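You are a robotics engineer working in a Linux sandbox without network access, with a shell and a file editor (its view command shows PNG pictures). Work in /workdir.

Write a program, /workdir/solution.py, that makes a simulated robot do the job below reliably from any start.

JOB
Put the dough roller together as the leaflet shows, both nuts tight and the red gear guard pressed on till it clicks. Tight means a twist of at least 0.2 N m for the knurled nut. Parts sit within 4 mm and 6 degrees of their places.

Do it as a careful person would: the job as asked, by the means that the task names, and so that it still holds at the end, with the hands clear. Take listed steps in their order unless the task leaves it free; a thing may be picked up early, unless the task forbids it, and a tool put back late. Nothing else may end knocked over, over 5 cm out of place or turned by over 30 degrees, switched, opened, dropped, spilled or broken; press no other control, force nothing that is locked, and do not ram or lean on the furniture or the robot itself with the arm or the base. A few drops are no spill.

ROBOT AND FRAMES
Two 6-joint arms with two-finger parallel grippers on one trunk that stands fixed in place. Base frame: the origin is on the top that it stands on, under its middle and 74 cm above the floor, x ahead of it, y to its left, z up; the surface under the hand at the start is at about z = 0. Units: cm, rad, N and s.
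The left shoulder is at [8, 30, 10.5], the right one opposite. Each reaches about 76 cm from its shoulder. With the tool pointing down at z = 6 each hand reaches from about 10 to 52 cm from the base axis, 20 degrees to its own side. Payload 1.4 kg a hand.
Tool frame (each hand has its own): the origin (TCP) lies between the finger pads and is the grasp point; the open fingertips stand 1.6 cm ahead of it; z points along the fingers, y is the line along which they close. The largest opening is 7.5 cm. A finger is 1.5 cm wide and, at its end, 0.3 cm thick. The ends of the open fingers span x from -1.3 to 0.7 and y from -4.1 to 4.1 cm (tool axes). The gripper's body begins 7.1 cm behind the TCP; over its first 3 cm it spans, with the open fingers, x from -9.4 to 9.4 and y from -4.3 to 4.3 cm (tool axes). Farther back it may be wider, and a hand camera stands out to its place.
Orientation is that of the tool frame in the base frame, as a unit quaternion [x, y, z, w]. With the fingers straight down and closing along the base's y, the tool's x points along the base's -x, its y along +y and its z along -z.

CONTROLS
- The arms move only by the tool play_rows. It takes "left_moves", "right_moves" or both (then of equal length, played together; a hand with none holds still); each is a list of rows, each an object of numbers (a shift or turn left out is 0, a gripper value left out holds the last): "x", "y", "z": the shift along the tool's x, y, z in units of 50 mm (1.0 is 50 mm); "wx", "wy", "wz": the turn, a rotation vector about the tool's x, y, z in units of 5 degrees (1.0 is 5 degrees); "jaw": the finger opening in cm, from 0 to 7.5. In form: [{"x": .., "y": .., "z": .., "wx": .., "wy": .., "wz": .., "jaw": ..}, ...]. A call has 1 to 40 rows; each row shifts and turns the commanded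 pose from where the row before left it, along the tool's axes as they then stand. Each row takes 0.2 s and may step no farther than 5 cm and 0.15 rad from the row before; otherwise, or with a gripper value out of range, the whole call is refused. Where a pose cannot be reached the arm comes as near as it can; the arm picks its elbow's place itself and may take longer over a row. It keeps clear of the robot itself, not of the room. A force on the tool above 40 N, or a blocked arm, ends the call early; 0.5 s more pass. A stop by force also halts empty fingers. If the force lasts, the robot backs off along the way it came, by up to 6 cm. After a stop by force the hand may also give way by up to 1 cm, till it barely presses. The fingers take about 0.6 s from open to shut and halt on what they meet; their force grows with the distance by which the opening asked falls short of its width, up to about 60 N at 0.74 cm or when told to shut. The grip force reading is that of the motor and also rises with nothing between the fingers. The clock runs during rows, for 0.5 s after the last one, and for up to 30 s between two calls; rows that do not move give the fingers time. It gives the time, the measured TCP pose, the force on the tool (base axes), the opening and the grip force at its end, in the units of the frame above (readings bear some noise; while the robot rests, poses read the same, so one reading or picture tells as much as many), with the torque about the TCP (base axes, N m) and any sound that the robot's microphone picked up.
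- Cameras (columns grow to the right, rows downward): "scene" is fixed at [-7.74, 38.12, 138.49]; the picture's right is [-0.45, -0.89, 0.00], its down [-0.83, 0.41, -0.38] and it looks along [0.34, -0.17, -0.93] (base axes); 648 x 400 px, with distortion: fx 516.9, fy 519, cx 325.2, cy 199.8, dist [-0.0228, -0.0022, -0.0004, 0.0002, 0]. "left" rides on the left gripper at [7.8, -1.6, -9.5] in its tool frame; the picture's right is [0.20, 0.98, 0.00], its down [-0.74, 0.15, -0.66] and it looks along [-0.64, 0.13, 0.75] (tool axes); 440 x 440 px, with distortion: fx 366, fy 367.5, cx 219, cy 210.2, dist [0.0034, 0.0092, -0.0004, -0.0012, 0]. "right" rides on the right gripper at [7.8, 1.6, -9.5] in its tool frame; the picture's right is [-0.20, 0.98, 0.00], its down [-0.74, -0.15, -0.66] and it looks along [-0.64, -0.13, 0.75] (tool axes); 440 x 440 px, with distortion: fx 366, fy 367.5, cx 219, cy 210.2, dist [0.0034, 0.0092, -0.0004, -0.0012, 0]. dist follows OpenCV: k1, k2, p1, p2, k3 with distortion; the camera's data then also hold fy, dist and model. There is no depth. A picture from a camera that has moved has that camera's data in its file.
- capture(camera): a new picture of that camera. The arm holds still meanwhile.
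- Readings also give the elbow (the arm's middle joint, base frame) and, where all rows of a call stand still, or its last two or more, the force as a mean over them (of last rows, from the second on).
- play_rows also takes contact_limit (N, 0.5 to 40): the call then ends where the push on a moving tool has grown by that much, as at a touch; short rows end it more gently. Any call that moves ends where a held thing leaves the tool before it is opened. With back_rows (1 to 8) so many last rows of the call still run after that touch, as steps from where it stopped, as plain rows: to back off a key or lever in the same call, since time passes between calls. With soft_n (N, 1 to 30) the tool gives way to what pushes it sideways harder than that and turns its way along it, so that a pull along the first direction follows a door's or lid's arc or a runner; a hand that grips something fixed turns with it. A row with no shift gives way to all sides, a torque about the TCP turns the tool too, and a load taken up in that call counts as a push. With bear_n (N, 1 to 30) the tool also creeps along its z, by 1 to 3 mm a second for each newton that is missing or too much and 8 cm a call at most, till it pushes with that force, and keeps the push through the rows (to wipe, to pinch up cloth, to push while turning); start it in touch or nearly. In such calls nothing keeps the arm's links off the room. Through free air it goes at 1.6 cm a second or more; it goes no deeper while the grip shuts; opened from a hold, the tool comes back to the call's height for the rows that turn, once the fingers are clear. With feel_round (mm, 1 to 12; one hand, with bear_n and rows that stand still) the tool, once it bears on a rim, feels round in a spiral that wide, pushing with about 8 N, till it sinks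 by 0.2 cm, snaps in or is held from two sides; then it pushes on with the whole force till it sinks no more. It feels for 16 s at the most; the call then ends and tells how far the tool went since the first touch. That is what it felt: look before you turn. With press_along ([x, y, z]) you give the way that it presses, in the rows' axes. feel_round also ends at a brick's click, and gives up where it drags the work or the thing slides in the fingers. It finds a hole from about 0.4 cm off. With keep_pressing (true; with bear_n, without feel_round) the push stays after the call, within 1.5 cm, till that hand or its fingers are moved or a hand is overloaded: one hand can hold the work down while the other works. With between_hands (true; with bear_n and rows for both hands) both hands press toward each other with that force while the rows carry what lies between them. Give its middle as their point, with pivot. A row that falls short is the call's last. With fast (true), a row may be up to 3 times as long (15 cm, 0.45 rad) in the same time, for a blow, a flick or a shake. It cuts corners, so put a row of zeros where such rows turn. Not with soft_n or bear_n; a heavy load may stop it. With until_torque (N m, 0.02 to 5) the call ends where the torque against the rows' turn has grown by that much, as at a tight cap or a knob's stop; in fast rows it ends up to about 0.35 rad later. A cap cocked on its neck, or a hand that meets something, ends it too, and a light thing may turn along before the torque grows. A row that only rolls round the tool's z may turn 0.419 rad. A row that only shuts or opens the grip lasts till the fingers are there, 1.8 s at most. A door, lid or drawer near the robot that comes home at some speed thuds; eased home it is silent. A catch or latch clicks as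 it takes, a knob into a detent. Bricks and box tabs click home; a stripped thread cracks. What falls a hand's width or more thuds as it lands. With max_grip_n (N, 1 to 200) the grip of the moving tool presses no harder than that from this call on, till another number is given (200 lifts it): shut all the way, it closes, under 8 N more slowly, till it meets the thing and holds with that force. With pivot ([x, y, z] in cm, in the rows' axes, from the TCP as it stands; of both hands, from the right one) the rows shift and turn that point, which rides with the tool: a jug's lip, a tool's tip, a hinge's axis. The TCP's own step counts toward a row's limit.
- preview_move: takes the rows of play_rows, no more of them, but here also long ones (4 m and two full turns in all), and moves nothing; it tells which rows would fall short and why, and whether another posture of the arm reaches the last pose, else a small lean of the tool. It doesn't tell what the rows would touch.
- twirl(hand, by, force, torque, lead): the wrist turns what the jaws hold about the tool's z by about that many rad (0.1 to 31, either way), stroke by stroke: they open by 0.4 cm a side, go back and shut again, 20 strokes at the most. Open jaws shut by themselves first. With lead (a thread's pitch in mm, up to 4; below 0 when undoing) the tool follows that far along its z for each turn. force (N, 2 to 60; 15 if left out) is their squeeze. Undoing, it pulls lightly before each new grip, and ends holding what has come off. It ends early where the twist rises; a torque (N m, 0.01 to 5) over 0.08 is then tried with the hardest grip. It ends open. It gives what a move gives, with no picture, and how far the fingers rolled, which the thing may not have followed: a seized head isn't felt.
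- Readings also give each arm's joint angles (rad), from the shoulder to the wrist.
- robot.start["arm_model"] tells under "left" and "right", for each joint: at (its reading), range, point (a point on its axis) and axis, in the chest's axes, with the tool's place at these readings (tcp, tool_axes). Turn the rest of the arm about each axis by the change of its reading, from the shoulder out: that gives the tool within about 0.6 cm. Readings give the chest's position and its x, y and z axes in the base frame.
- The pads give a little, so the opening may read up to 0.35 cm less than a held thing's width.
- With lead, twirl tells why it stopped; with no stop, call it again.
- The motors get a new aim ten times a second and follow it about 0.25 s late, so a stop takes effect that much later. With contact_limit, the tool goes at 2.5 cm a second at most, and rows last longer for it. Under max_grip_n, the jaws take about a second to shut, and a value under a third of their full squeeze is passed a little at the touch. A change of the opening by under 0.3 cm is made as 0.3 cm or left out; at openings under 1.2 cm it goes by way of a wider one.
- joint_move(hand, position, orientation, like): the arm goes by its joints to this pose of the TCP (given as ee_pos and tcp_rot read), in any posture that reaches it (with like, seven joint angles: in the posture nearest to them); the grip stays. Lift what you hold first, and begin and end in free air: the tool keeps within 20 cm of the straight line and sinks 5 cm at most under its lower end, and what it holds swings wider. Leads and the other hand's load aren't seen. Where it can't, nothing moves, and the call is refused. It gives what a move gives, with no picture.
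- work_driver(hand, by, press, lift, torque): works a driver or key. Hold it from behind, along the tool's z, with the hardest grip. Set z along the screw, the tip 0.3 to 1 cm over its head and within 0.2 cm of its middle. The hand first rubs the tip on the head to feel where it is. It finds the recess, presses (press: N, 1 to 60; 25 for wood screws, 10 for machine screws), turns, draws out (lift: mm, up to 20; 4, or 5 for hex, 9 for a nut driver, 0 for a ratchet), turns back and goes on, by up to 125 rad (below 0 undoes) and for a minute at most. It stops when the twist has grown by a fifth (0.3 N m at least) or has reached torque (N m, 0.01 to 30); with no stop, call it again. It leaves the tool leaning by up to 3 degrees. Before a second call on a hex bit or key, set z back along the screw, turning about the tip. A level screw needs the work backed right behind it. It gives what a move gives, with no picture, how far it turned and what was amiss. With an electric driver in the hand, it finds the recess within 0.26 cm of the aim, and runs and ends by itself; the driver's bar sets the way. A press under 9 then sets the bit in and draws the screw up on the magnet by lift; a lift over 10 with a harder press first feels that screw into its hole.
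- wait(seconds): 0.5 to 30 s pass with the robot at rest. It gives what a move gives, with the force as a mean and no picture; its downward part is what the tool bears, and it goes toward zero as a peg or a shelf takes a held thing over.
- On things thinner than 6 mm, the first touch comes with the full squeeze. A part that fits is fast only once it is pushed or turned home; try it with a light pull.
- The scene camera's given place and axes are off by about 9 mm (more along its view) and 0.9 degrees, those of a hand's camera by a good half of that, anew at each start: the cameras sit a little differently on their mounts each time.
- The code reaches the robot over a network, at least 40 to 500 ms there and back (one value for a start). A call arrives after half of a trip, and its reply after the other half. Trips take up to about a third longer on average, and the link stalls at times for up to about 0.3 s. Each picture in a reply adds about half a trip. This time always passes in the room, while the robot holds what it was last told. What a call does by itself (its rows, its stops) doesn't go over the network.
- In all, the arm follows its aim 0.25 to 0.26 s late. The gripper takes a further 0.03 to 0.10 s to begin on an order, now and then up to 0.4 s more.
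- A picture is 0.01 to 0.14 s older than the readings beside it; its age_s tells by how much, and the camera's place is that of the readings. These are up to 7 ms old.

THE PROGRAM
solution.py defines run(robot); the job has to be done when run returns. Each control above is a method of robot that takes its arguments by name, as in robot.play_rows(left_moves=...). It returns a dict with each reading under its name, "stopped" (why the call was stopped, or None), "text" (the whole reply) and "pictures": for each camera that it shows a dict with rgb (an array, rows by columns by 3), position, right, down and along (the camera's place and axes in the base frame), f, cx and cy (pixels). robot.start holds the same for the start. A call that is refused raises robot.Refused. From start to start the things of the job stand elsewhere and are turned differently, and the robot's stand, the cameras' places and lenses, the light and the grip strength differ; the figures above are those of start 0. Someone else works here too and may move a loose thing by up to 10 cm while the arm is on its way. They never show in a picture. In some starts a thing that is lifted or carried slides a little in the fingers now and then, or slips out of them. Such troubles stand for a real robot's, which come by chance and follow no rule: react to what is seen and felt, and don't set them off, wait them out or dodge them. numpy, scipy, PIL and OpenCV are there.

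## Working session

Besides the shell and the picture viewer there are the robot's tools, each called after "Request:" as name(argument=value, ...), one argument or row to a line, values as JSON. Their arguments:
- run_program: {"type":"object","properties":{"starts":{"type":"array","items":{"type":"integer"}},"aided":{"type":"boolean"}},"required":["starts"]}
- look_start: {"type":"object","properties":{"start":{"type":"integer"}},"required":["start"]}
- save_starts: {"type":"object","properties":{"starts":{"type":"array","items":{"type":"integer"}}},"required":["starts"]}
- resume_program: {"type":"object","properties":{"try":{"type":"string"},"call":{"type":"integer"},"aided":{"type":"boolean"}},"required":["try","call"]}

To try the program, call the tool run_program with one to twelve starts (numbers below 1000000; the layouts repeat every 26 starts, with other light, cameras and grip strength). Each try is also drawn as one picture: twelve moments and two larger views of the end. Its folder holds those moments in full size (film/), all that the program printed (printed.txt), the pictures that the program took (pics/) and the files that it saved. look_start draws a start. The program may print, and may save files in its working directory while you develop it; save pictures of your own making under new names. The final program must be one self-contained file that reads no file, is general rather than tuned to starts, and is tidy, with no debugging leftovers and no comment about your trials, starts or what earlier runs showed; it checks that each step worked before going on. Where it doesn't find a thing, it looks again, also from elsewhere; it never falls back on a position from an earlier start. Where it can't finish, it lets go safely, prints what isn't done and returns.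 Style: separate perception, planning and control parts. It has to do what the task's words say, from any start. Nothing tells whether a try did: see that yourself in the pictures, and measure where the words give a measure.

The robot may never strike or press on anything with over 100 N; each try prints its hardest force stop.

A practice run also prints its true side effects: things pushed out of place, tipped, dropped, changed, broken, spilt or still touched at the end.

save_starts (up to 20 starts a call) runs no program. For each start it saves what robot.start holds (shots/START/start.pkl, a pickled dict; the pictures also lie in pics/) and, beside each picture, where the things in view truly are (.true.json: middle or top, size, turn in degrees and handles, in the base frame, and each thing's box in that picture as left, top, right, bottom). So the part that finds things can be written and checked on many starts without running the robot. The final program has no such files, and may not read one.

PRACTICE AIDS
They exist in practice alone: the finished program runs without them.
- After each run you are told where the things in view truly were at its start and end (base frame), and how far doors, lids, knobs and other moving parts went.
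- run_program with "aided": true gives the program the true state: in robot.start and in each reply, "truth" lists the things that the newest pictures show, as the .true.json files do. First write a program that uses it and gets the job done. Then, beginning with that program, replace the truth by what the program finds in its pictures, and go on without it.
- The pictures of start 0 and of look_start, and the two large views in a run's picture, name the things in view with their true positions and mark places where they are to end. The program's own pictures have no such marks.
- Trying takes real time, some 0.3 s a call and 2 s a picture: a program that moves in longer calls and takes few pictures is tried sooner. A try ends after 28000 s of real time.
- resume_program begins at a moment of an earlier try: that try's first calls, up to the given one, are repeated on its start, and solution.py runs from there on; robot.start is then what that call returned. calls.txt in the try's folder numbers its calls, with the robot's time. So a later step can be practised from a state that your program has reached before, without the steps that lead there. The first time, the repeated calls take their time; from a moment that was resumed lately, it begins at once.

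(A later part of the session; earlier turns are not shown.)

View /tmp/m0.png

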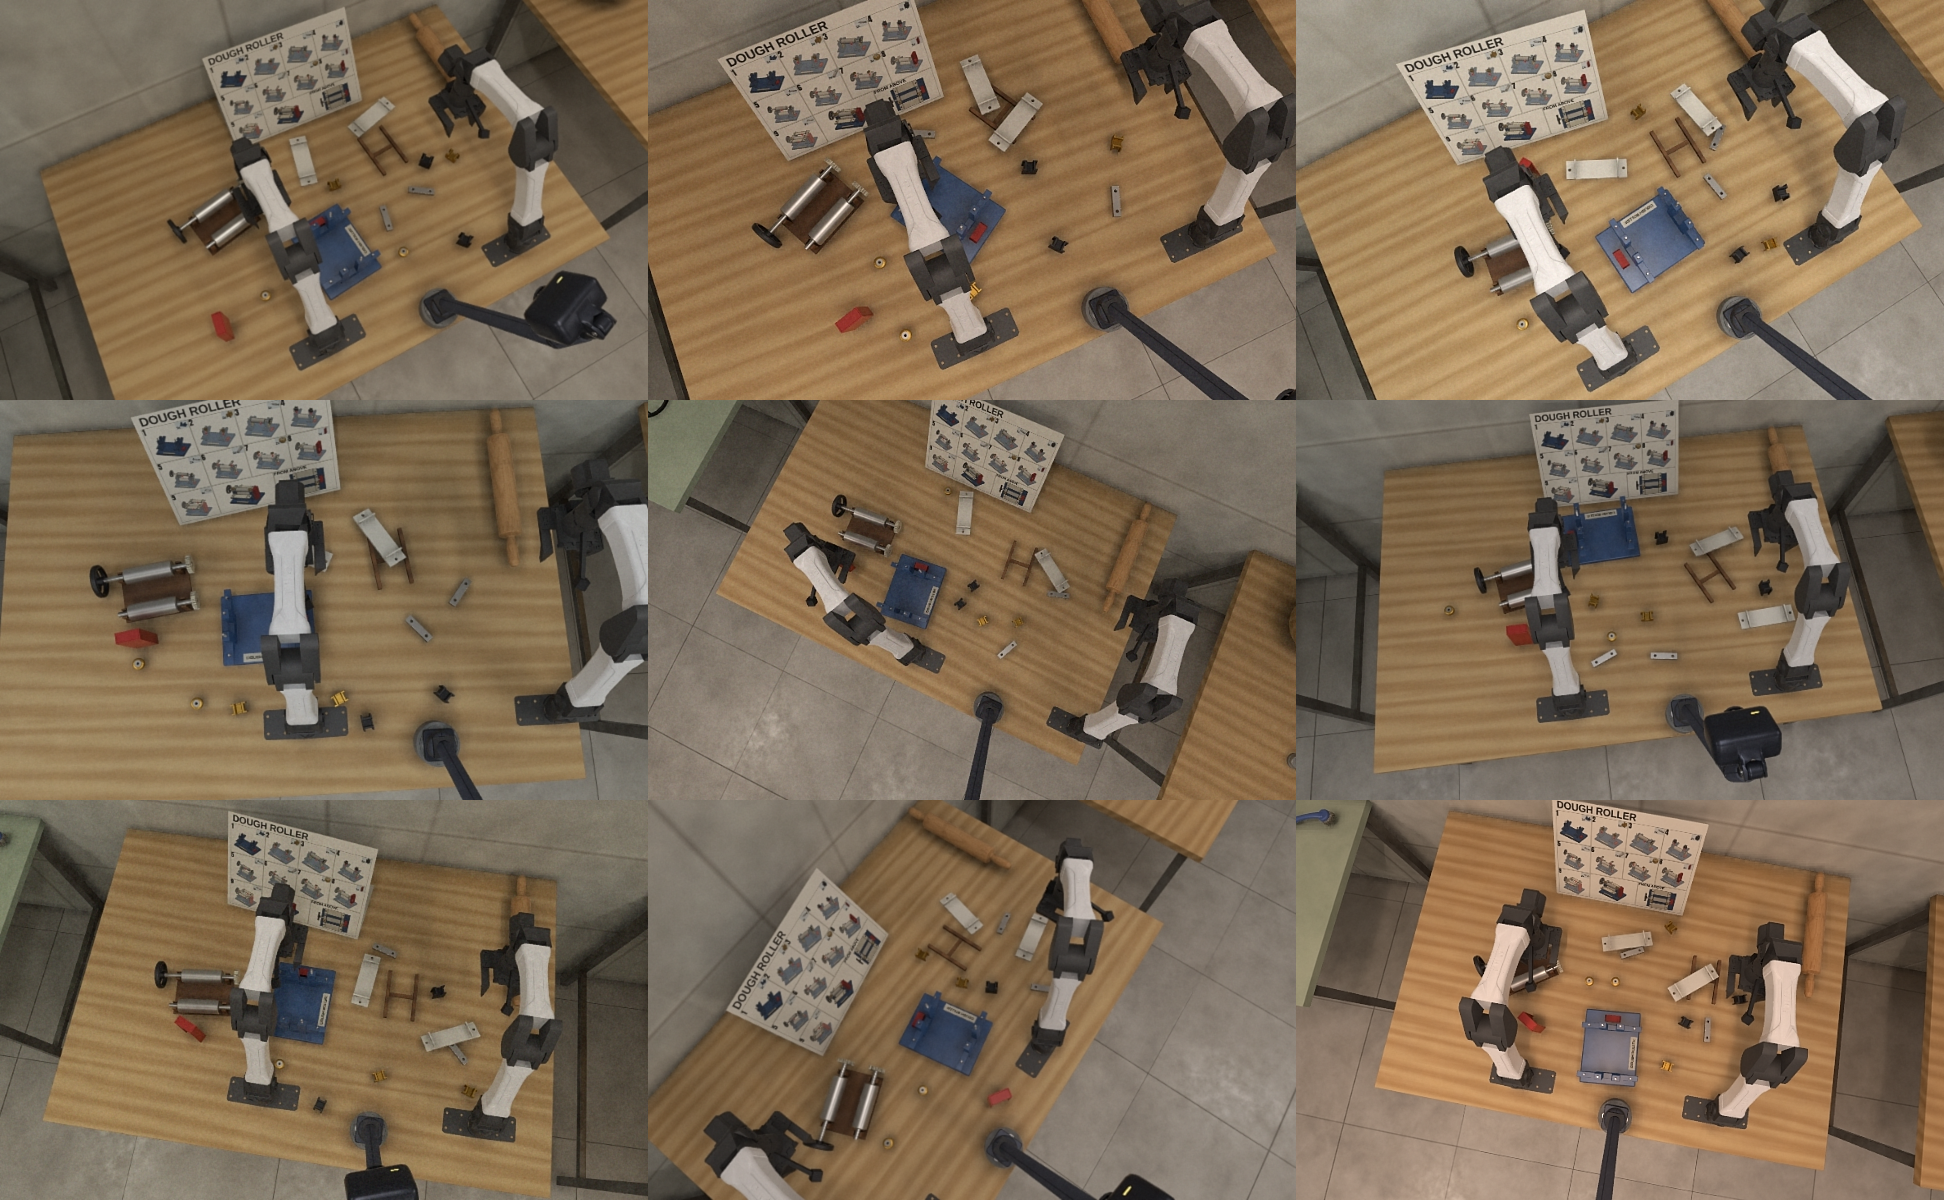

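View /tmp/m1.png

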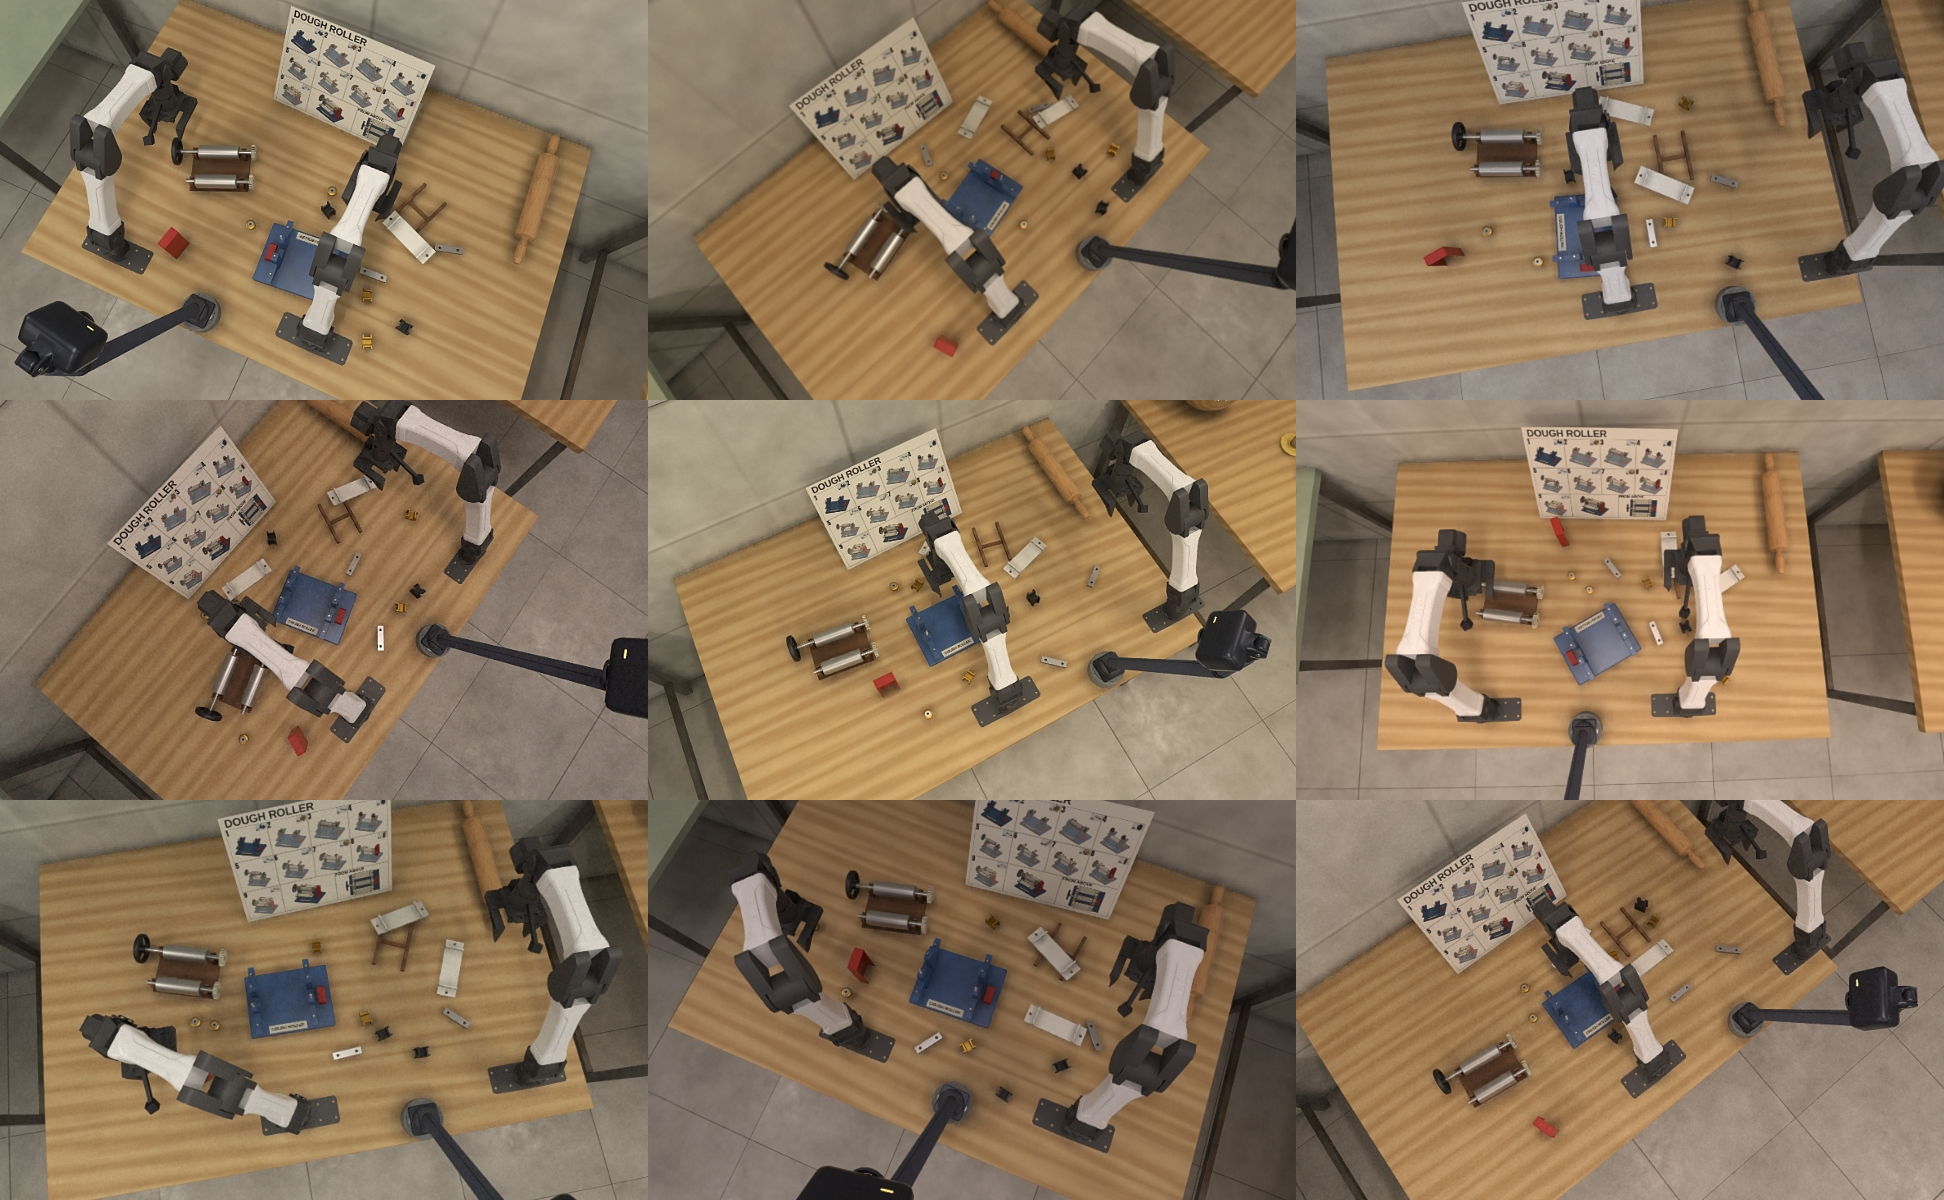

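View /tmp/m2.png

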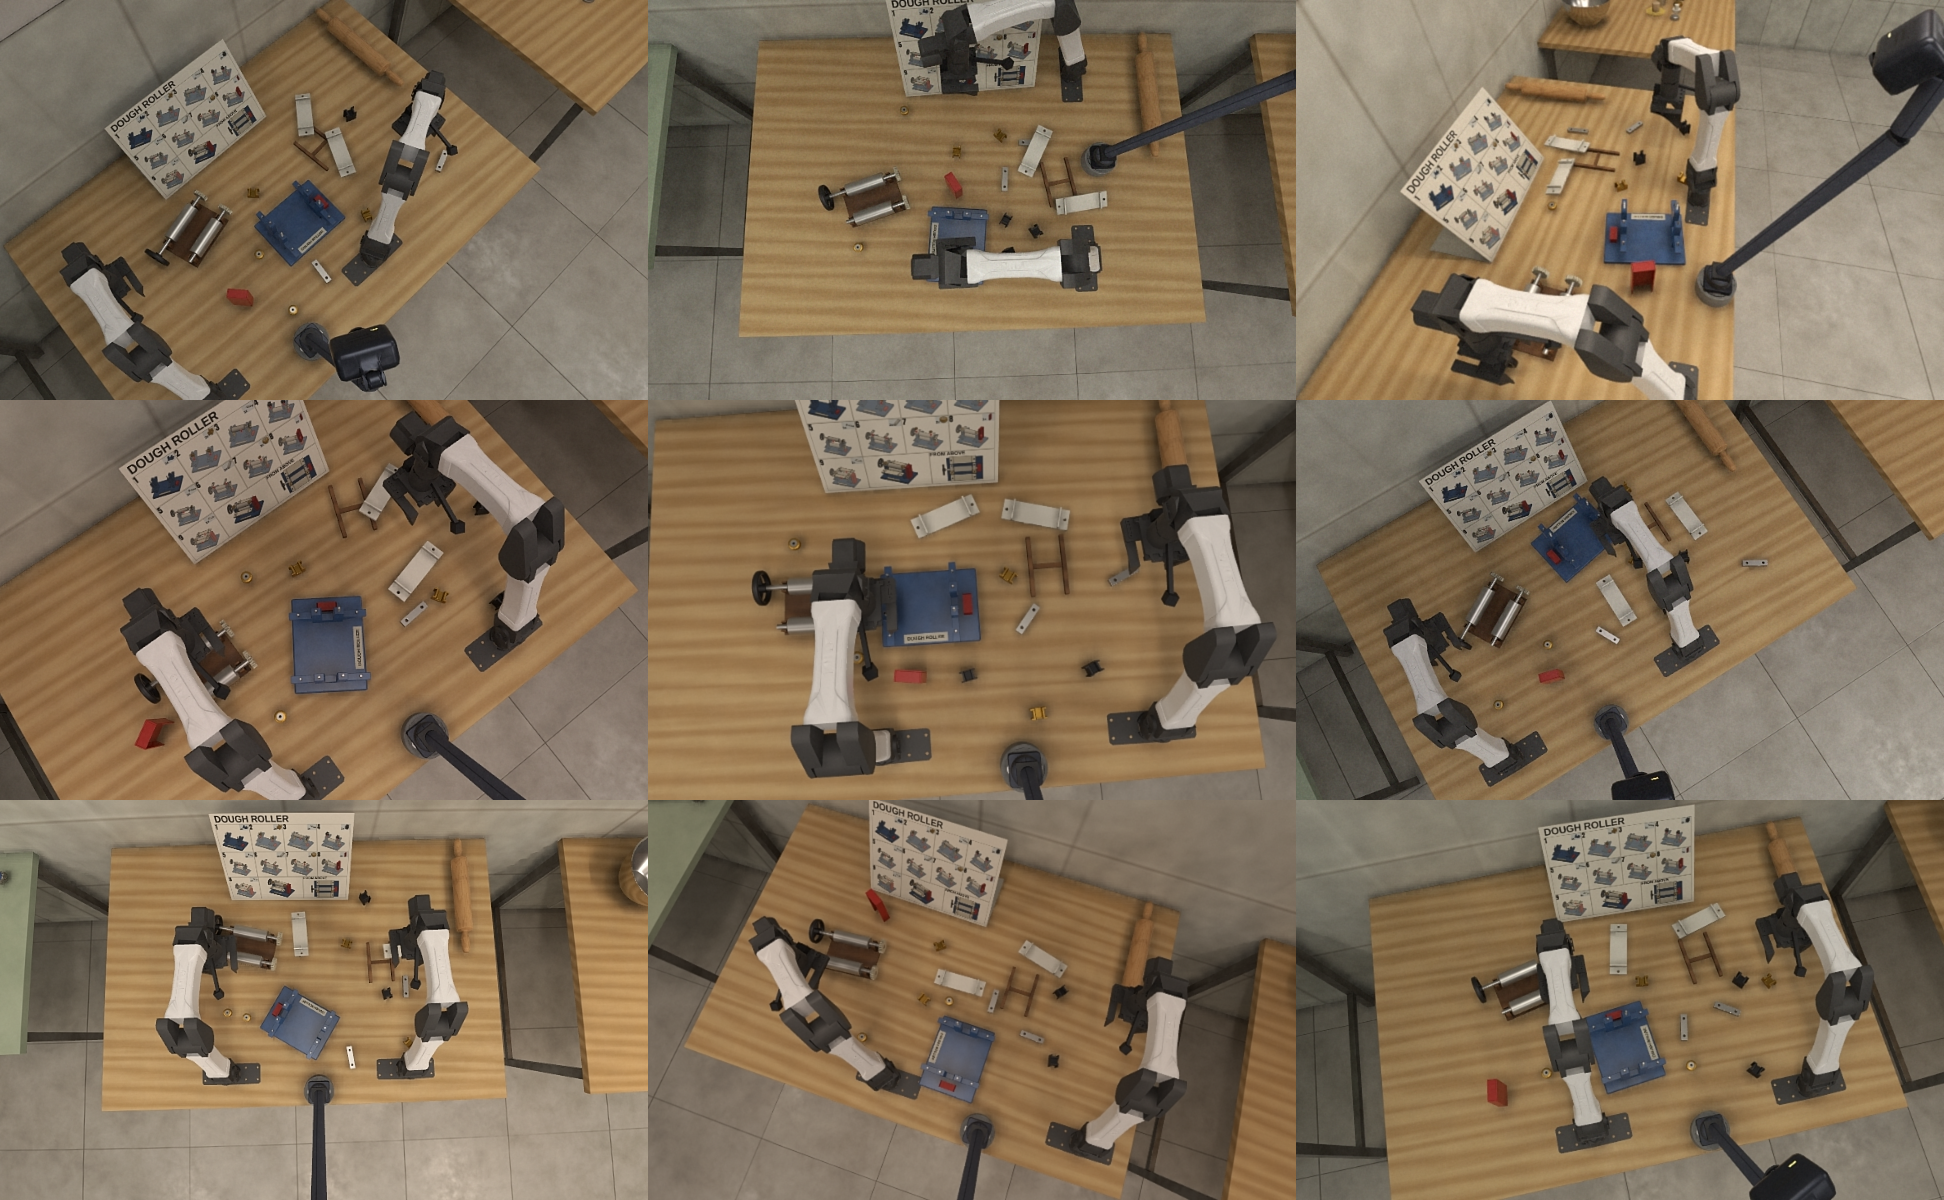

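```bash
cd /workdir; python3 -c "
import json,pickle
for s in range(28):
    T={}
    d=json.load(open(f'shots/{s}/pics/000_scene.true.json'))
    st=pickle.load(open(f'shots/{s}/start.pkl','rb'))
    out=[]
    ab={'roller frame':'FR','short bearing':'sb','tall bearing':'tb','bearing cap':'cap','plain roll':'pr','handwheel roll':'hr','feed plate':'fp','knurled nut':'nut','gear guard':'gg','roll rest':'RR','plate rest':'PR'}
    for t in sorted(d['things'],key=lambda t:list(ab).index(t['name']) if t['name'] in ab else 99):
        c=t['centre']
        if t['name'] in('plain roll','handwheel roll'): continue
        out.append('%s(%d,%d,%d%s)'%(ab.get(t['name'],t['name']),c[0],c[1],t['yaw'],(' T%d z%.1f'%(t['tilt'],t['foot_top_z'][0])) if t['tilt'] or t['foot_top_z'][0]>0.05 else ''))
    print(s,' '.join(out))
"
```

```text
0 FR(27,17,6) sb(44,8,172) sb(36,-27,112) tb(12,-16,131) tb(38,-19,130) cap(31,-13,146) cap(28,0,78) fp(60,-13,-74) fp(56,12,168) nut(17,0,-168) nut(24,39,-46) gg(20,52,-96) RR(49,41,-78) PR(48,-10,-85)
1 FR(35,24,-148) sb(34,-21,-126) sb(16,26,20) tb(17,3,130) tb(37,1,155) cap(21,-14,-113) cap(56,22,153) fp(49,0,-62 T0 z1.2) fp(62,3,-3 T8 z0.0) nut(30,43,-49) nut(13,44,-159) gg(20,52,-166) RR(48,52,-64) rolling pin(66,-33,0)
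2 FR(26,9,94) sb(10,-16,168) sb(58,-5,-170) tb(12,-8,11) tb(20,-26,69) cap(30,-12,98) cap(41,-20,36) fp(51,-19,7 T4 z0.0) fp(49,11,-117) nut(24,46,149) gg(55,28,31) RR(38,39,-96) PR(44,-10,-90) rolling pin(66,-43,0)
3 FR(29,38,-89) sb(10,45,-170) sb(11,21,-155) tb(5,15,-82) tb(11,-2,135) cap(26,1,131) cap(35,-9,52) fp(50,9,31 T13 z0.0) fp(48,29,64) nut(22,69,-155) nut(12,55,-93) gg(27,68,-171) PR(44,7,-82) rolling pin(61,-23,0)
4 FR(24,39,6) sb(25,13,50) sb(30,2,-130) tb(27,23,64) tb(35,21,-121) cap(20,2,-115) cap(44,-6,-163) fp(58,35,-160) fp(51,-1,-124 T17 z0.0) nut(62,44,158) gg(24,65,-25) RR(37,63,-86) PR(49,10,-85) rolling pin(66,-23,0)
5 FR(56,17,92) sb(35,21,67) sb(28,6,177) tb(52,-1,-175) tb(33,-29,-87) cap(18,19,-157) cap(16,3,-9) fp(24,-28,92) fp(50,-18,106 T17 z0.0) nut(24,17,-66) nut(37,63,98) gg(26,42,-179) RR(42,40,-79) PR(39,-14,-66)
6 FR(33,23,-2) sb(14,-26,162) sb(15,-1,25) tb(41,-15,18) tb(4,13,-107) cap(52,1,-18) cap(25,-22,133) fp(29,-19,-66 T21 z0.0) fp(43,5,172) nut(14,26,-174) nut(49,29,2) gg(19,52,-25) PR(39,-5,-90) rolling pin(61,-38,0)
7 FR(30,-16,10) sb(51,-32,-81) sb(35,-31,-69) tb(14,-52,9) tb(27,-35,-62) cap(14,-44,115) cap(36,-55,11) fp(49,-51,-15) fp(26,-56,-79) nut(26,0,-164) nut(25,16,-105) gg(7,-9,-33) RR(40,14,-69) PR(44,-40,-90)
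8 FR(19,5,5) sb(60,-7,-40) sb(17,-13,172) tb(31,-16,163) tb(41,-32,16) cap(30,-23,-85) cap(50,3,-152) fp(53,5,-73 T14 z0.0) fp(44,-17,-50 T0 z1.2) nut(40,7,150) nut(38,15,-45) gg(22,29,148) RR(39,35,-56) PR(45,-20,-90)
9 FR(22,-18,95) sb(21,-38,112) sb(10,-43,-66) tb(39,-19,152) tb(17,-50,-8) cap(27,-38,2) cap(42,-54,-165) fp(41,-43,66 T21 z0.0) fp(54,-29,179) nut(27,-1,87) nut(45,-18,-77) gg(13,14,-102) RR(38,14,-68) PR(50,-43,-113)
10 FR(35,12,-79) sb(30,-14,50) sb(17,-30,17) tb(7,-12,24) tb(20,-16,85) cap(44,-24,-23) cap(58,14,69) fp(39,-27,78) fp(57,-6,-72) nut(49,15,-157) nut(20,8,-138) gg(12,48,-71) RR(47,44,-76) PR(41,-14,-91)
11 FR(24,35,175) sb(57,2,140) sb(24,12,169) tb(11,-2,-35) tb(41,38,-87) cap(22,18,-90) cap(33,-4,154) fp(34,12,59 T11 z0.0) fp(58,19,66) nut(20,50,-127) nut(30,62,98) gg(25,72,20) PR(42,8,-89) rolling pin(66,-23,0)
12 FR(35,13,-164) sb(28,-29,113) sb(13,-2,124) tb(12,-9,83) tb(59,4,44) cap(33,-4,10) cap(13,8,36) fp(48,-24,-116 T6 z0.0) fp(57,19,74) nut(27,57,-11) nut(60,36,119) gg(15,46,-112) RR(39,44,-74) PR(46,-14,-116)
13 FR(33,33,-90) sb(50,36,30) sb(17,36,-150) tb(29,7,95) cap(9,11,-41) cap(27,-14,38) fp(43,1,-71) fp(55,24,36) nut(13,51,141) nut(53,43,76) gg(24,58,-1) PR(52,9,-101) rolling pin(66,-23,0) leaflet(76,33,-87)
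14 FR(25,-3,118) sb(13,-42,131) sb(44,-20,109) tb(29,-31,108) cap(49,-9,125) cap(28,-22,110) fp(43,-44,-58 T5 z0.0) fp(53,-27,0 T8 z0.0) nut(47,4,61) nut(42,-1,34) gg(60,6,110) RR(38,23,-99) PR(46,-33,-81) leaflet(76,-6,-93)
15 FR(35,28,-91) sb(49,18,85) sb(27,8,-82) tb(16,-3,177) tb(22,5,13) cap(19,15,4) cap(23,-14,136) fp(37,-16,157) fp(54,-6,-76 T10 z0.0) nut(34,53,-3) nut(32,48,-89) gg(19,53,-160) RR(48,54,-107) rolling pin(66,-33,0)
16 FR(28,10,-87) sb(49,8,-24) sb(14,1,48) tb(6,-11,-12) tb(18,-22,42) cap(11,11,55) cap(29,-27,126) fp(28,-17,-93) fp(46,-10,61 T0 z1.2) nut(16,37,175) nut(30,54,12) gg(23,34,96) RR(42,35,-77) PR(48,-12,-100)
17 FR(32,33,-92) sb(41,1,-162) sb(40,18,-111) tb(20,33,-78) tb(48,0,-61) cap(18,9,-179) cap(20,-11,136) fp(32,10,91) fp(50,26,-67) nut(39,48,123) nut(48,45,108) gg(11,63,106) PR(44,10,-90) rolling pin(66,-23,0)
18 FR(28,-21,-90) sb(45,-16,137) sb(16,-37,69) tb(44,-57,162) tb(26,-67,-2) cap(12,-15,-96) cap(13,-68,23) fp(37,-46,-24 T10 z0.0) fp(55,-47,143 T6 z0.0) nut(10,-2,-150) nut(29,-5,131) gg(21,6,133) RR(47,4,-73) PR(43,-42,-84)
19 FR(44,25,85) sb(44,-3,175) sb(30,-8,-135) tb(29,18,149) tb(20,21,31) cap(29,5,175) cap(20,-6,87) fp(6,13,8 T24 z0.0) fp(19,-3,64 T7 z0.0) nut(60,-17,91) nut(74,25,69) gg(45,7,32) RR(70,10,-162) leaflet(40,-33,-176)
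20 FR(20,-12,10) sb(11,-36,-111) sb(30,-29,-55) tb(13,-61,38) tb(26,-42,-58) cap(31,-59,-33) cap(51,-53,92) fp(51,-30,88 T15 z0.0) fp(53,-45,-9 T5 z0.0) nut(49,-17,72) gg(18,3,-72) RR(41,16,-94) PR(41,-40,-90)
21 FR(29,5,-33) sb(49,0,172) sb(23,-23,123) tb(34,-46,151) tb(13,-34,5) cap(23,-15,-175) fp(31,-22,-76 T0 z1.2) fp(52,-29,-67 T6 z0.0) nut(54,11,48) nut(22,23,73) gg(35,47,32) RR(41,32,-88) PR(54,-20,-111) rolling pin(66,-53,0)
22 FR(36,18,-90) sb(10,-4,-176) sb(42,0,-37) tb(20,10,-168) tb(19,-17,23) cap(40,-27,25) cap(32,-4,51) fp(58,13,110) fp(57,-8,-105) nut(54,49,-95) nut(26,35,-20) gg(21,22,-7) RR(38,43,-91) PR(44,-10,-90)
23 FR(53,-19,101) sb(59,-40,-84) sb(37,-31,126) tb(30,-44,71) cap(22,-12,117) cap(17,-62,149) fp(30,-19,-179) fp(41,-52,-177) nut(21,25,165) nut(29,4,156) gg(19,7,164) RR(45,13,-59) PR(44,-40,-90) leaflet(76,-10,-88)
24 FR(22,5,59) sb(14,-31,132) sb(50,-11,-18) tb(31,-24,103) tb(66,-18,-59) cap(10,-11,-82) cap(34,-31,-91) fp(54,5,3) fp(47,-32,95 T5 z0.0) nut(25,24,47) nut(27,30,-54) RR(49,22,-103) PR(43,-23,-88) rolling pin(66,-53,0)
25 FR(18,12,179) sb(51,29,-140) sb(32,28,-22) tb(26,-15,-80) tb(47,-12,-130) cap(38,7,-89) cap(31,-7,177) fp(41,19,-88) fp(57,-4,-106) nut(15,42,40) nut(34,20,-57) gg(56,52,-32) RR(38,55,-85) rolling pin(66,-33,0)
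26 FR(27,17,6) sb(44,8,172) sb(36,-27,112) tb(12,-16,131) tb(38,-19,130) cap(31,-13,146) cap(28,0,78) fp(60,-13,-74) fp(56,12,168) nut(17,0,-168) nut(24,39,-46) gg(20,52,-96) RR(49,41,-78) PR(48,-10,-85)
27 FR(35,24,-148) sb(34,-21,-126) sb(16,26,20) tb(17,3,130) tb(37,1,155) cap(21,-14,-113) cap(56,22,153) fp(49,0,-62 T0 z1.2) fp(62,3,-3 T8 z0.0) nut(30,43,-49) nut(13,44,-159) gg(20,52,-166) RR(48,52,-64) rolling pin(66,-33,0)
```

```bash
mkdir -p /workdir/dev /workdir/exp; cd /workdir; cat > dev/base0.py <<'EOF'
import numpy as np, pickle, time, os, sys
from scipy.spatial.transform import Rotation as Rot
LOG=[]
def T_of(p,R):
    T=np.eye(4); T[:3,:3]=R; T[:3,3]=p; return T
def meas(r,h): return T_of(r[h+'_ee_pos'],Rot.from_quat(r[h+'_tcp_rot']).as_matrix())
def down(yaw=0,pitch=0,roll=0):
    return Rot.from_euler('z',yaw,degrees=True).as_matrix()@np.diag([-1.,1,-1])@Rot.from_euler('yx',[-pitch,roll],degrees=True).as_matrix()
def rows_between(A,B,step=4.0,ang=0.13,n=None):
    rv=Rot.from_matrix(A[:3,:3].T@B[:3,:3]).as_rotvec(); d=B[:3,3]-A[:3,3]
    n=n or max(1,int(np.ceil(max(np.linalg.norm(d)/step,np.linalg.norm(rv)/ang))))
    rows=[]
    for i in range(n):
        R=A[:3,:3]@Rot.from_rotvec(rv*i/n).as_matrix()
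        s=R.T@d/n/5; w=np.degrees(rv/n)/5
        rows.append(dict(x=s[0],y=s[1],z=s[2],wx=w[0],wy=w[1],wz=w[2]))
    return [{k:float(v) for k,v in r.items()} for r in rows]
class B:
    def __init__(s,robot):
        s.r=robot; s.last=robot.start; s.cmd={h:meas(robot.start,h) for h in('left','right')}
        LOG.append(('start',{},robot.start))
    def call(s,name,**k):
        t=time.time()
        r=getattr(s.r,name)(**k)
        LOG.append((name,k,r))
        if 'left_ee_pos' in r: s.last=r
        return r
    def go(s,h,p,R,rebase=False,**k):
        A=meas(s.last,h) if rebase else s.cmd[h]
        Bt=T_of(p,R); rows=rows_between(A,Bt)
        r=s.call('play_rows',**{h+'_moves':rows},**k); s.cmd[h]=Bt
        M=meas(r,h)
        print('go',h,np.round(p,2),'err',np.round(M[:3,3]-p,2),np.round(np.degrees(Rot.from_matrix(M[:3,:3]@R.T).as_rotvec()),2),r['stopped'],r[h+'_contact_force'],'t',r['time'],list(r.get('pictures',{})))
        return r
    def cap(s,c): return s.call('capture',camera=c)
def dump():
    pickle.dump(LOG,open('log.pkl','wb'))
EOF
cat > exp/e1.py <<'EOF'
def run(robot):
    print(os.getcwd(), os.listdir('.'), os.path.exists('/workdir/dev'), sys.version, os.cpu_count())
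    print([a for a in dir(robot) if not a.startswith('_')])
    b=B(robot)
    try:
        r=b.call('play_rows',left_moves=[{}]); print(r['text']); print(r.keys())
        r=b.call('play_rows',left_moves=[{}]); print(r['left_ee_pos'])
        r=b.call('play_rows',left_moves=[{}]); print(r['left_ee_pos'])
        b.go('left',[39.9,29.6,25],down())
        b.go('left',[58,24,27],down(-10,25)); r=b.cap('left'); print(r['text'], r.keys())
        b.go('left',[58,13,27],down(-10,25)); b.cap('left')
        b.go('left',[58,3,27],down(-10,25)); b.cap('left')
        b.go('left',[58,3,20],down(-10,25)); b.cap('left')
        b.go('left',[58,13,20],down(-10,25)); b.cap('left')
        b.go('left',[58,24,20],down(-10,25)); b.cap('left')
        b.go('left',[35,22,25],down(0,0)); 
        b.go('left',[24,17,22],down(0,-10)); b.cap('left')
        r=b.call('preview_move',left_moves=[{'x':1},{'x':-12}]); print(r)
    finally: dump()
EOF
cat dev/base0.py exp/e1.py > solution.py
```

```text
(no output)
```

Request:
run_program(
  starts=[0],
  aided=true,
)

```text
start 0: the program ran to its end; ended at 15 s after 20 calls; force stops 0; side effects: none; picture: runs/003_start0/film.png
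truly, at the start (base frame, cm): roller frame middle [27.2, 17.2, 6.9], turned 6.0 degrees; short bearing middle [44.7, 8.1, 1.2], turned 172.0 degrees; tall bearing middle [12.9, -16.4, 2.1], turned 131.0 degrees; bearing cap middle [31.6, -13.8, 0.6], turned 146.0 degrees; short bearing middle [36.9, -27.8, 1.2], turned 112.0 degrees; tall bearing middle [38.7, -19.5, 2.1], turned 130.0 degrees; bearing cap middle [28.9, -0.5, 0.6], turned 78.0 degrees; plain roll middle [44.7, 39.1, 4.6], turned -78.0 degrees; handwheel roll middle [53.0, 43.2, 4.6], turned -78.0 degrees; feed plate middle [60.1, -13.0, 0.9], turned -74.0 degrees; feed plate middle [56.2, 12.6, 0.9], turned 168.0 degrees; knurled nut middle [17.9, 0.3, 0.9], turned -168.0 degrees; knurled nut middle [24.3, 39.5, 0.9], turned -46.0 degrees; gear guard middle [20.7, 52.4, 6.0], turned -96.0 degrees; roll rest middle [49.0, 41.1, 2.4], turned -78.0 degrees; plate rest middle [48.4, -10.3, 0.6], turned -85.0 degrees
truly, at the end (base frame, cm): roller frame middle [27.2, 17.2, 6.9], turned 6.0 degrees; short bearing middle [44.7, 8.1, 1.2], turned 172.0 degrees; tall bearing middle [12.9, -16.4, 2.1], turned 131.0 degrees; bearing cap middle [31.6, -13.8, 0.6], turned 146.0 degrees; short bearing middle [36.9, -27.8, 1.2], turned 112.0 degrees; tall bearing middle [38.7, -19.5, 2.1], turned 130.0 degrees; bearing cap middle [28.9, -0.5, 0.6], turned 78.0 degrees; plain roll middle [44.7, 39.1, 4.6], turned -78.0 degrees; handwheel roll middle [53.0, 43.2, 4.6], turned -78.0 degrees; feed plate middle [60.1, -13.0, 0.9], turned -74.0 degrees; feed plate middle [56.2, 12.6, 0.9], turned 168.0 degrees; knurled nut middle [17.9, 0.3, 0.9], turned -168.0 degrees; knurled nut middle [24.3, 39.5, 0.9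], turned -46.0 degrees; gear guard middle [20.7, 52.4, 6.0], turned -96.0 degrees; plate rest middle [48.4, -10.3, 0.6], turned -85.0 degrees; roll rest middle [49.0, 41.1, 2.4], turned -78.0 degrees
 []
{'stopped': None, 'text': 'left hand would fall short: row 1, 2 (row 1: joint 4 at its end (1 is at the shoulder); short by 4.1 cm and 0.0 rad; no clear posture reaches the last pose from here)', 'left hand would fall short': 'row 1, 2 (row 1: joint 4 at its end (1 is at the shoulder); short by 4.1 cm and 0.0 rad; no clear posture reaches the last pose from here)', 'truth': [{'name': 'roller frame', 'centre': [27.2, 17.2, 6.9], 'size': [22.5, 17.6, 13.8], 'yaw': 6.0, 'tilt': 0, 'foot_top_z': [0.0, 13.8]}, {'name': 'short bearing', 'centre': [44.7, 8.1, 1.2], 'size': [2.4, 3.6, 2.4], 'yaw': 172.0, 'tilt': 0, 'foot_top_z': [0.0, 2.4]}, {'name': 'tall bearing', 'centre': [12.9, -16.4, 2.1], 'size': [2.4, 3.6, 4.2], 'yaw': 131.0, 'tilt': 0, 'foot_top_z': [0.0, 4.2]}, {'name': 'bearing cap', 'centre': [31.6, -13.8, 0.6], 'size': [1.8, 7.6, 1.2], 'yaw': 146.0, 'tilt': 0, 'foot_top_z': [0.0, 1.2]}, {'name': 'short bearing', 'centre': [36.9, -27.8, 1.2], 'size': [2.4, 3.6, 2.4], 'yaw': 112.0, 'tilt': 0, 'foot_top_z': [0.0, 2.4]}, {'name': 'tall bearing', 'centre': [38.7, -19.5, 2.1], 'size': [2.4, 3.6, 4.2], 'yaw': 130.0, 'tilt': 0, 'foot_top_z': [0.0, 4.2]}, {'name': 'bearing cap', 'centre': [28.9, -0.5, 0.6], 'size': [1.8, 7.6, 1.2], 'yaw': 78.0, 'tilt': 0, 'foot_top_z': [0.0, 1.2]}, {'name': 'plain roll', 'centre': [44.7, 39.1, 4.6], 'size': [19.1, 4.1, 4.1], 'yaw': -78.0, 'tilt': 11, 'foot_top_z': [2.2, 7.0]}, {'name': 'handwheel roll', 'centre': [53.0, 43.2, 4.6], 'size': [23.6, 8.0, 8.0], 'yaw': -78.0, 'tilt': 11, 'foot_top_z': [-0.1, 9.3]}, {'name': 'feed plate', 'centre':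 [60.1, -13.0, 0.9], 'size': [16.0, 5.0, 1.8], 'yaw': -74.0, 'tilt': 0, 'foot_top_z': [0.0, 1.8]}, {'name': 'feed plate', 'centre': [56.2, 12.6, 0.9], 'size': [16.0, 5.0, 1.8], 'yaw': 168.0, 'tilt': 0, 'foot_top_z': [0.0, 1.8]}, {'name': 'knurled nut', 'centre': [17.9, 0.3, 0.9], 'size': [2.7, 2.7, 1.7], 'yaw': -168.0, 'tilt': 0, 'foot_top_z': [0.0, 1.7]}, {'name': 'knurled nut', 'centre': [24.3, 39.5, 0.9], 'size': [2.7, 2.7, 1.7], 'yaw': -46.0, 'tilt': 0, 'foot_top_z': [0.0, 1.7]}, {'name': 'gear guard', 'centre': [20.7, 52.4, 6.0], 'size': [2.5, 5.6, 11.9], 'yaw': -96.0, 'tilt': 0, 'foot_top_z': [0.0, 11.9]}, {'name': 'plate rest', 'centre': [48.4, -10.3, 0.6], 'size': [9.0, 14.4, 1.2], 'yaw': -85.0, 'tilt': 0, 'foot_top_z': [0.0, 1.2]}, {'name': 'roll rest', 'centre': [49.0, 41.1, 2.4], 'size': [17.0, 12.0, 4.8], 'yaw': -78.0, 'tilt': 0, 'foot_top_z': [0.0, 4.8]}], 'pictures': {}}
```

```bash
cd /workdir; ls -R runs/003_start0 | head -60; cut -c1-600 runs/003_start0/printed.txt | grep -v "^{'stopped" | head -120; cat runs/003_start0/calls.txt | cut -c1-200 | head
```

```text
runs/003_start0:
calls.txt
film
film.png
log.pkl
pics
printed.txt
solution.py

runs/003_start0/film:
00_0s.png
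01_0s.png
02_5s.png
03_5s.png
04_5s.png
05_5s.png
06_11s.png
07_11s.png
08_11s.png
09_11s.png
10_15s.png
11_15s.png

runs/003_start0/pics:
000_left.json
000_left.png
000_right.json
000_right.png
000_scene.json
000_scene.png
006_left.json
006_left.png
009_left.json
009_left.png
011_left.json
011_left.png
013_left.json
013_left.png
015_left.json
015_left.png
018_left.json
018_left.png
021_left.json
021_left.png
/workdir/runs/003_start0 ['.link', 'solution.py', 'printed.txt', 'pics'] True 3.13.15 (main, Aug  5 2026, 12:25:43) [GCC 15.3.0] 2
['Refused', 'start']
time: 0.8
left_ee_pos: [39.91, 29.61, 10.85]
left_tcp_rot: [0.0, 1.0, -0.003, -0.006]
left_contact_force: [-0.3, 0.1, 0.5]
left_mean force: [0.01, -0.25, -0.15]
left_wrist_torque: [0.02, 0.01, -0.01]
left_opening: 7.49
left_grasp_force: 0.1
left_joint angles: [0.007, 0.447, 0.0, 1.344, 1.363, 1.564, 0.007]
left_elbow: [19.39, 29.91, 34.3]
right_ee_pos: [39.84, -29.61, 11.9]
right_tcp_rot: [0.0, 1.0, 0.003, -0.017]
right_contact_force: [-0.1, 1.2, -0.2]
right_mean force: [0.15, -0.1, 0.05]
right_wrist_torque: [0.0, -0.01, -0.03]
right_opening: 7.49
right_grasp_force: 0.0
right_joint angles: [0.007, 0.464, 0.0, 1.281, 1.429, 1.566, 0.007]
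right_elbow: [19.8, -29.91, 34.09]
left joints allow a turn about the tool's z of: [2.094, -2.094]
chest position: [0.01, -0.0, 10.49]
chest axes: [[1.0, 0.0, 0.0], [0.0, 1.0, 0.0], [0.0, 0.0, 1.0]]
dict_keys(['stopped', 'text', 'time', 'left_ee_pos', 'left_tcp_rot', 'left_contact_force', 'left_mean force', 'left_wrist_torque', 'left_opening', 'left_grasp_force', 'left_joint angles', 'left_elbow', 'right_ee_pos', 'right_tcp_rot', 'right_contact_force', 'right_mean force', 'right_wrist_torque', 'right_opening', 'right_grasp_force', 'right_joint angles', 'right_elbow', "left joints allow a turn about the tool's z of", 'chest position', 'chest axes', 'truth', 'pictures'])
[39.91, 29.61, 10.85]
[39.91, 29.61, 10.85]
go left [39.9 29.6 25. ] err [  1.07  -0.07 -10.15] [-0.34 -2.06  0.  ] None [-0.2, -0.4, -1.1] t 3.5 []
go left [58 24 27] err [-2.3   1.75 -9.62] [-0.47 -0.78  3.33] None [0.7, 0.5, -0.6] t 4.9 []
taken dict_keys(['stopped', 'text', 'taken', 'truth', 'pictures'])
go left [58 13 27] err [ -1.54   8.43 -10.93] [-1.62 -1.51  2.39] None [-7.6, 1.4, -5.0] t 6.1 []
go left [58  3 27] err [ -0.6   15.72 -10.41] [-2.84 -4.61  2.4 ] None [-8.3, 1.8, -6.2] t 7.2 []
go left [58  3 20] err [ -6.6   16.96 -11.72] [0.3  8.16 2.84] None [7.4, -1.3, 2.4] t 8.4 []
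go left [58 13 20] err [ -6.57  16.93 -11.18] [0.61 7.21 3.17] None [5.0, 0.0, 0.7] t 9.8 []
go left [58 24 20] err [ -7.49  16.89 -10.75] [0.6  6.75 3.06] None [-1.2, -0.5, -1.0] t 11.2 []
go left [35 22 25] err [-4.63 16.14 -9.2 ] [-0.11  4.01  1.83] None [0.8, -0.7, 0.1] t 13.2 []
go left [24 17 22] err [-0.12 17.96 -7.48] [0.09 0.21 2.29] None [1.7, 0.3, 0.3] t 14.4 []
1 0.8 s play_rows
2 1.6 s play_rows
3 2.5 s play_rows
4 3.5 s play_rows
5 4.9 s play_rows
6 5.0 s capture
7 6.1 s play_rows
8 6.2 s capture
9 7.2 s play_rows
10 7.3 s capture
```

```bash
cd /workdir; python3 -c "
import pickle
L=pickle.load(open('runs/003_start0/log.pkl','rb'))
for n,k,r in L:
    if n=='play_rows':
        print(len(k['left_moves']),r['left_ee_pos'],r['left_joint angles'],[ (a,b) for a,b in r.items() if not a.startswith(('left_','right_','chest','truth','pict','text'))])
"; python3 -c "
from PIL import Image
import glob
fs=sorted(glob.glob('runs/003_start0/pics/0*_left.png'))[1:]
W=Image.new('RGB',(440*4,880))
for i,f in enumerate(fs): W.paste(Image.open(f).rotate(180),((i%4)*440,(i//4)*440))
W.save('/tmp/a.png')
"
```

```text
1 [39.91, 29.61, 10.85] [0.007, 0.447, 0.0, 1.344, 1.363, 1.564, 0.007] [('stopped', None), ('time', 0.8), ("left joints allow a turn about the tool's z of", [2.094, -2.094])]
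1 [39.91, 29.61, 10.85] [0.007, 0.447, 0.0, 1.344, 1.363, 1.564, 0.007] [('stopped', None), ('time', 1.6), ("left joints allow a turn about the tool's z of", [2.094, -2.094])]
1 [39.91, 29.61, 10.85] [0.007, 0.447, 0.0, 1.344, 1.363, 1.564, 0.007] [('stopped', None), ('time', 2.5), ("left joints allow a turn about the tool's z of", [2.094, -2.094])]
4 [40.97, 29.53, 14.85] [0.009, 0.461, 0.0, 1.155, 1.489, 1.566, 0.009] [('stopped', None), ('time', 3.5), ('left hand out of reach, approached as far as the arm can', 'row 2 (row 2: joint 4 at its end (1 is at the shoulder); short by 3.0 cm and 0.0 rad)'), ("left joints allow a turn about the tool's z of", [2.094, -2.094])]
5 [55.7, 25.75, 17.38] [0.08, 0.826, 0.0, 0.466, 1.396, 1.55, -0.03] [('stopped', None), ('time', 4.9), ('left hand out of reach, approached as far as the arm can', 'row 4 (row 4: joint 4 at its end (1 is at the shoulder); short by 2.1 cm and 0.035 rad)'), ("left joints allow a turn about the tool's z of", [2.094, -2.094])]
3 [56.46, 21.43, 16.07] [0.162, 0.86, 0.0, 0.464, 1.351, 1.564, 0.037] [('stopped', None), ('time', 6.1), ('left hand out of reach, approached as far as the arm can', 'row 2 (row 2: joint 4 at its end (1 is at the shoulder); short by 3.9 cm and 0.0 rad)'), ("left joints allow a turn about the tool's z of", [2.094, -2.094])]
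3 [57.4, 18.72, 16.59] [0.211, 0.881, 0.0, 0.422, 1.314, 1.58, 0.086] [('stopped', None), ('time', 7.2), ('left hand out of reach, approached as far as the arm can', 'row 1 (row 1: joint 4 at its end (1 is at the shoulder); short by 1.3 cm and 0.0 rad)'), ("left joints allow a turn about the tool's z of", [2.094, -1.92])]
2 [51.4, 19.96, 8.28] [0.213, 0.677, 0.0, 1.075, 1.094, 1.581, 0.091] [('stopped', None), ('time', 8.4), ("left joints allow a turn about the tool's z of", [2.094, -1.92])]
3 [51.43, 29.93, 8.82] [-0.003, 0.609, 0.0, 1.168, 1.058, 1.524, -0.115] [('stopped', None), ('time', 9.8), ("left joints allow a turn about the tool's z of", [1.92, -2.269])]
3 [50.51, 40.89, 9.25] [-0.251, 0.632, 0.0, 1.114, 1.101, 1.45, -0.353] [('stopped', None), ('time', 11.2), ("left joints allow a turn about the tool's z of", [1.745, -2.443])]
6 [30.37, 38.14, 15.8] [-0.272, 0.171, 0.0, 1.524, 1.515, 1.588, -0.237] [('stopped', None), ('time', 13.2), ('left hand out of reach, approached as far as the arm can', 'row 6 (row 6: joint 4 at its end (1 is at the shoulder); short by 1.8 cm and 0.035 rad)'), ("left joints allow a turn about the tool's z of", [1.745, -2.269])]
4 [23.88, 34.96, 14.52] [-0.204, -0.009, 0.0, 1.799, 1.527, 1.602, -0.162] [('stopped', None), ('time', 14.4), ('left hand out of reach, approached as far as the arm can', 'row 3 (row 3: joint 4 at its end (1 is at the shoulder); short by 2.0 cm and 0.035 rad)'), ("left joints allow a turn about the tool's z of", [0.524, -0.873])]
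```

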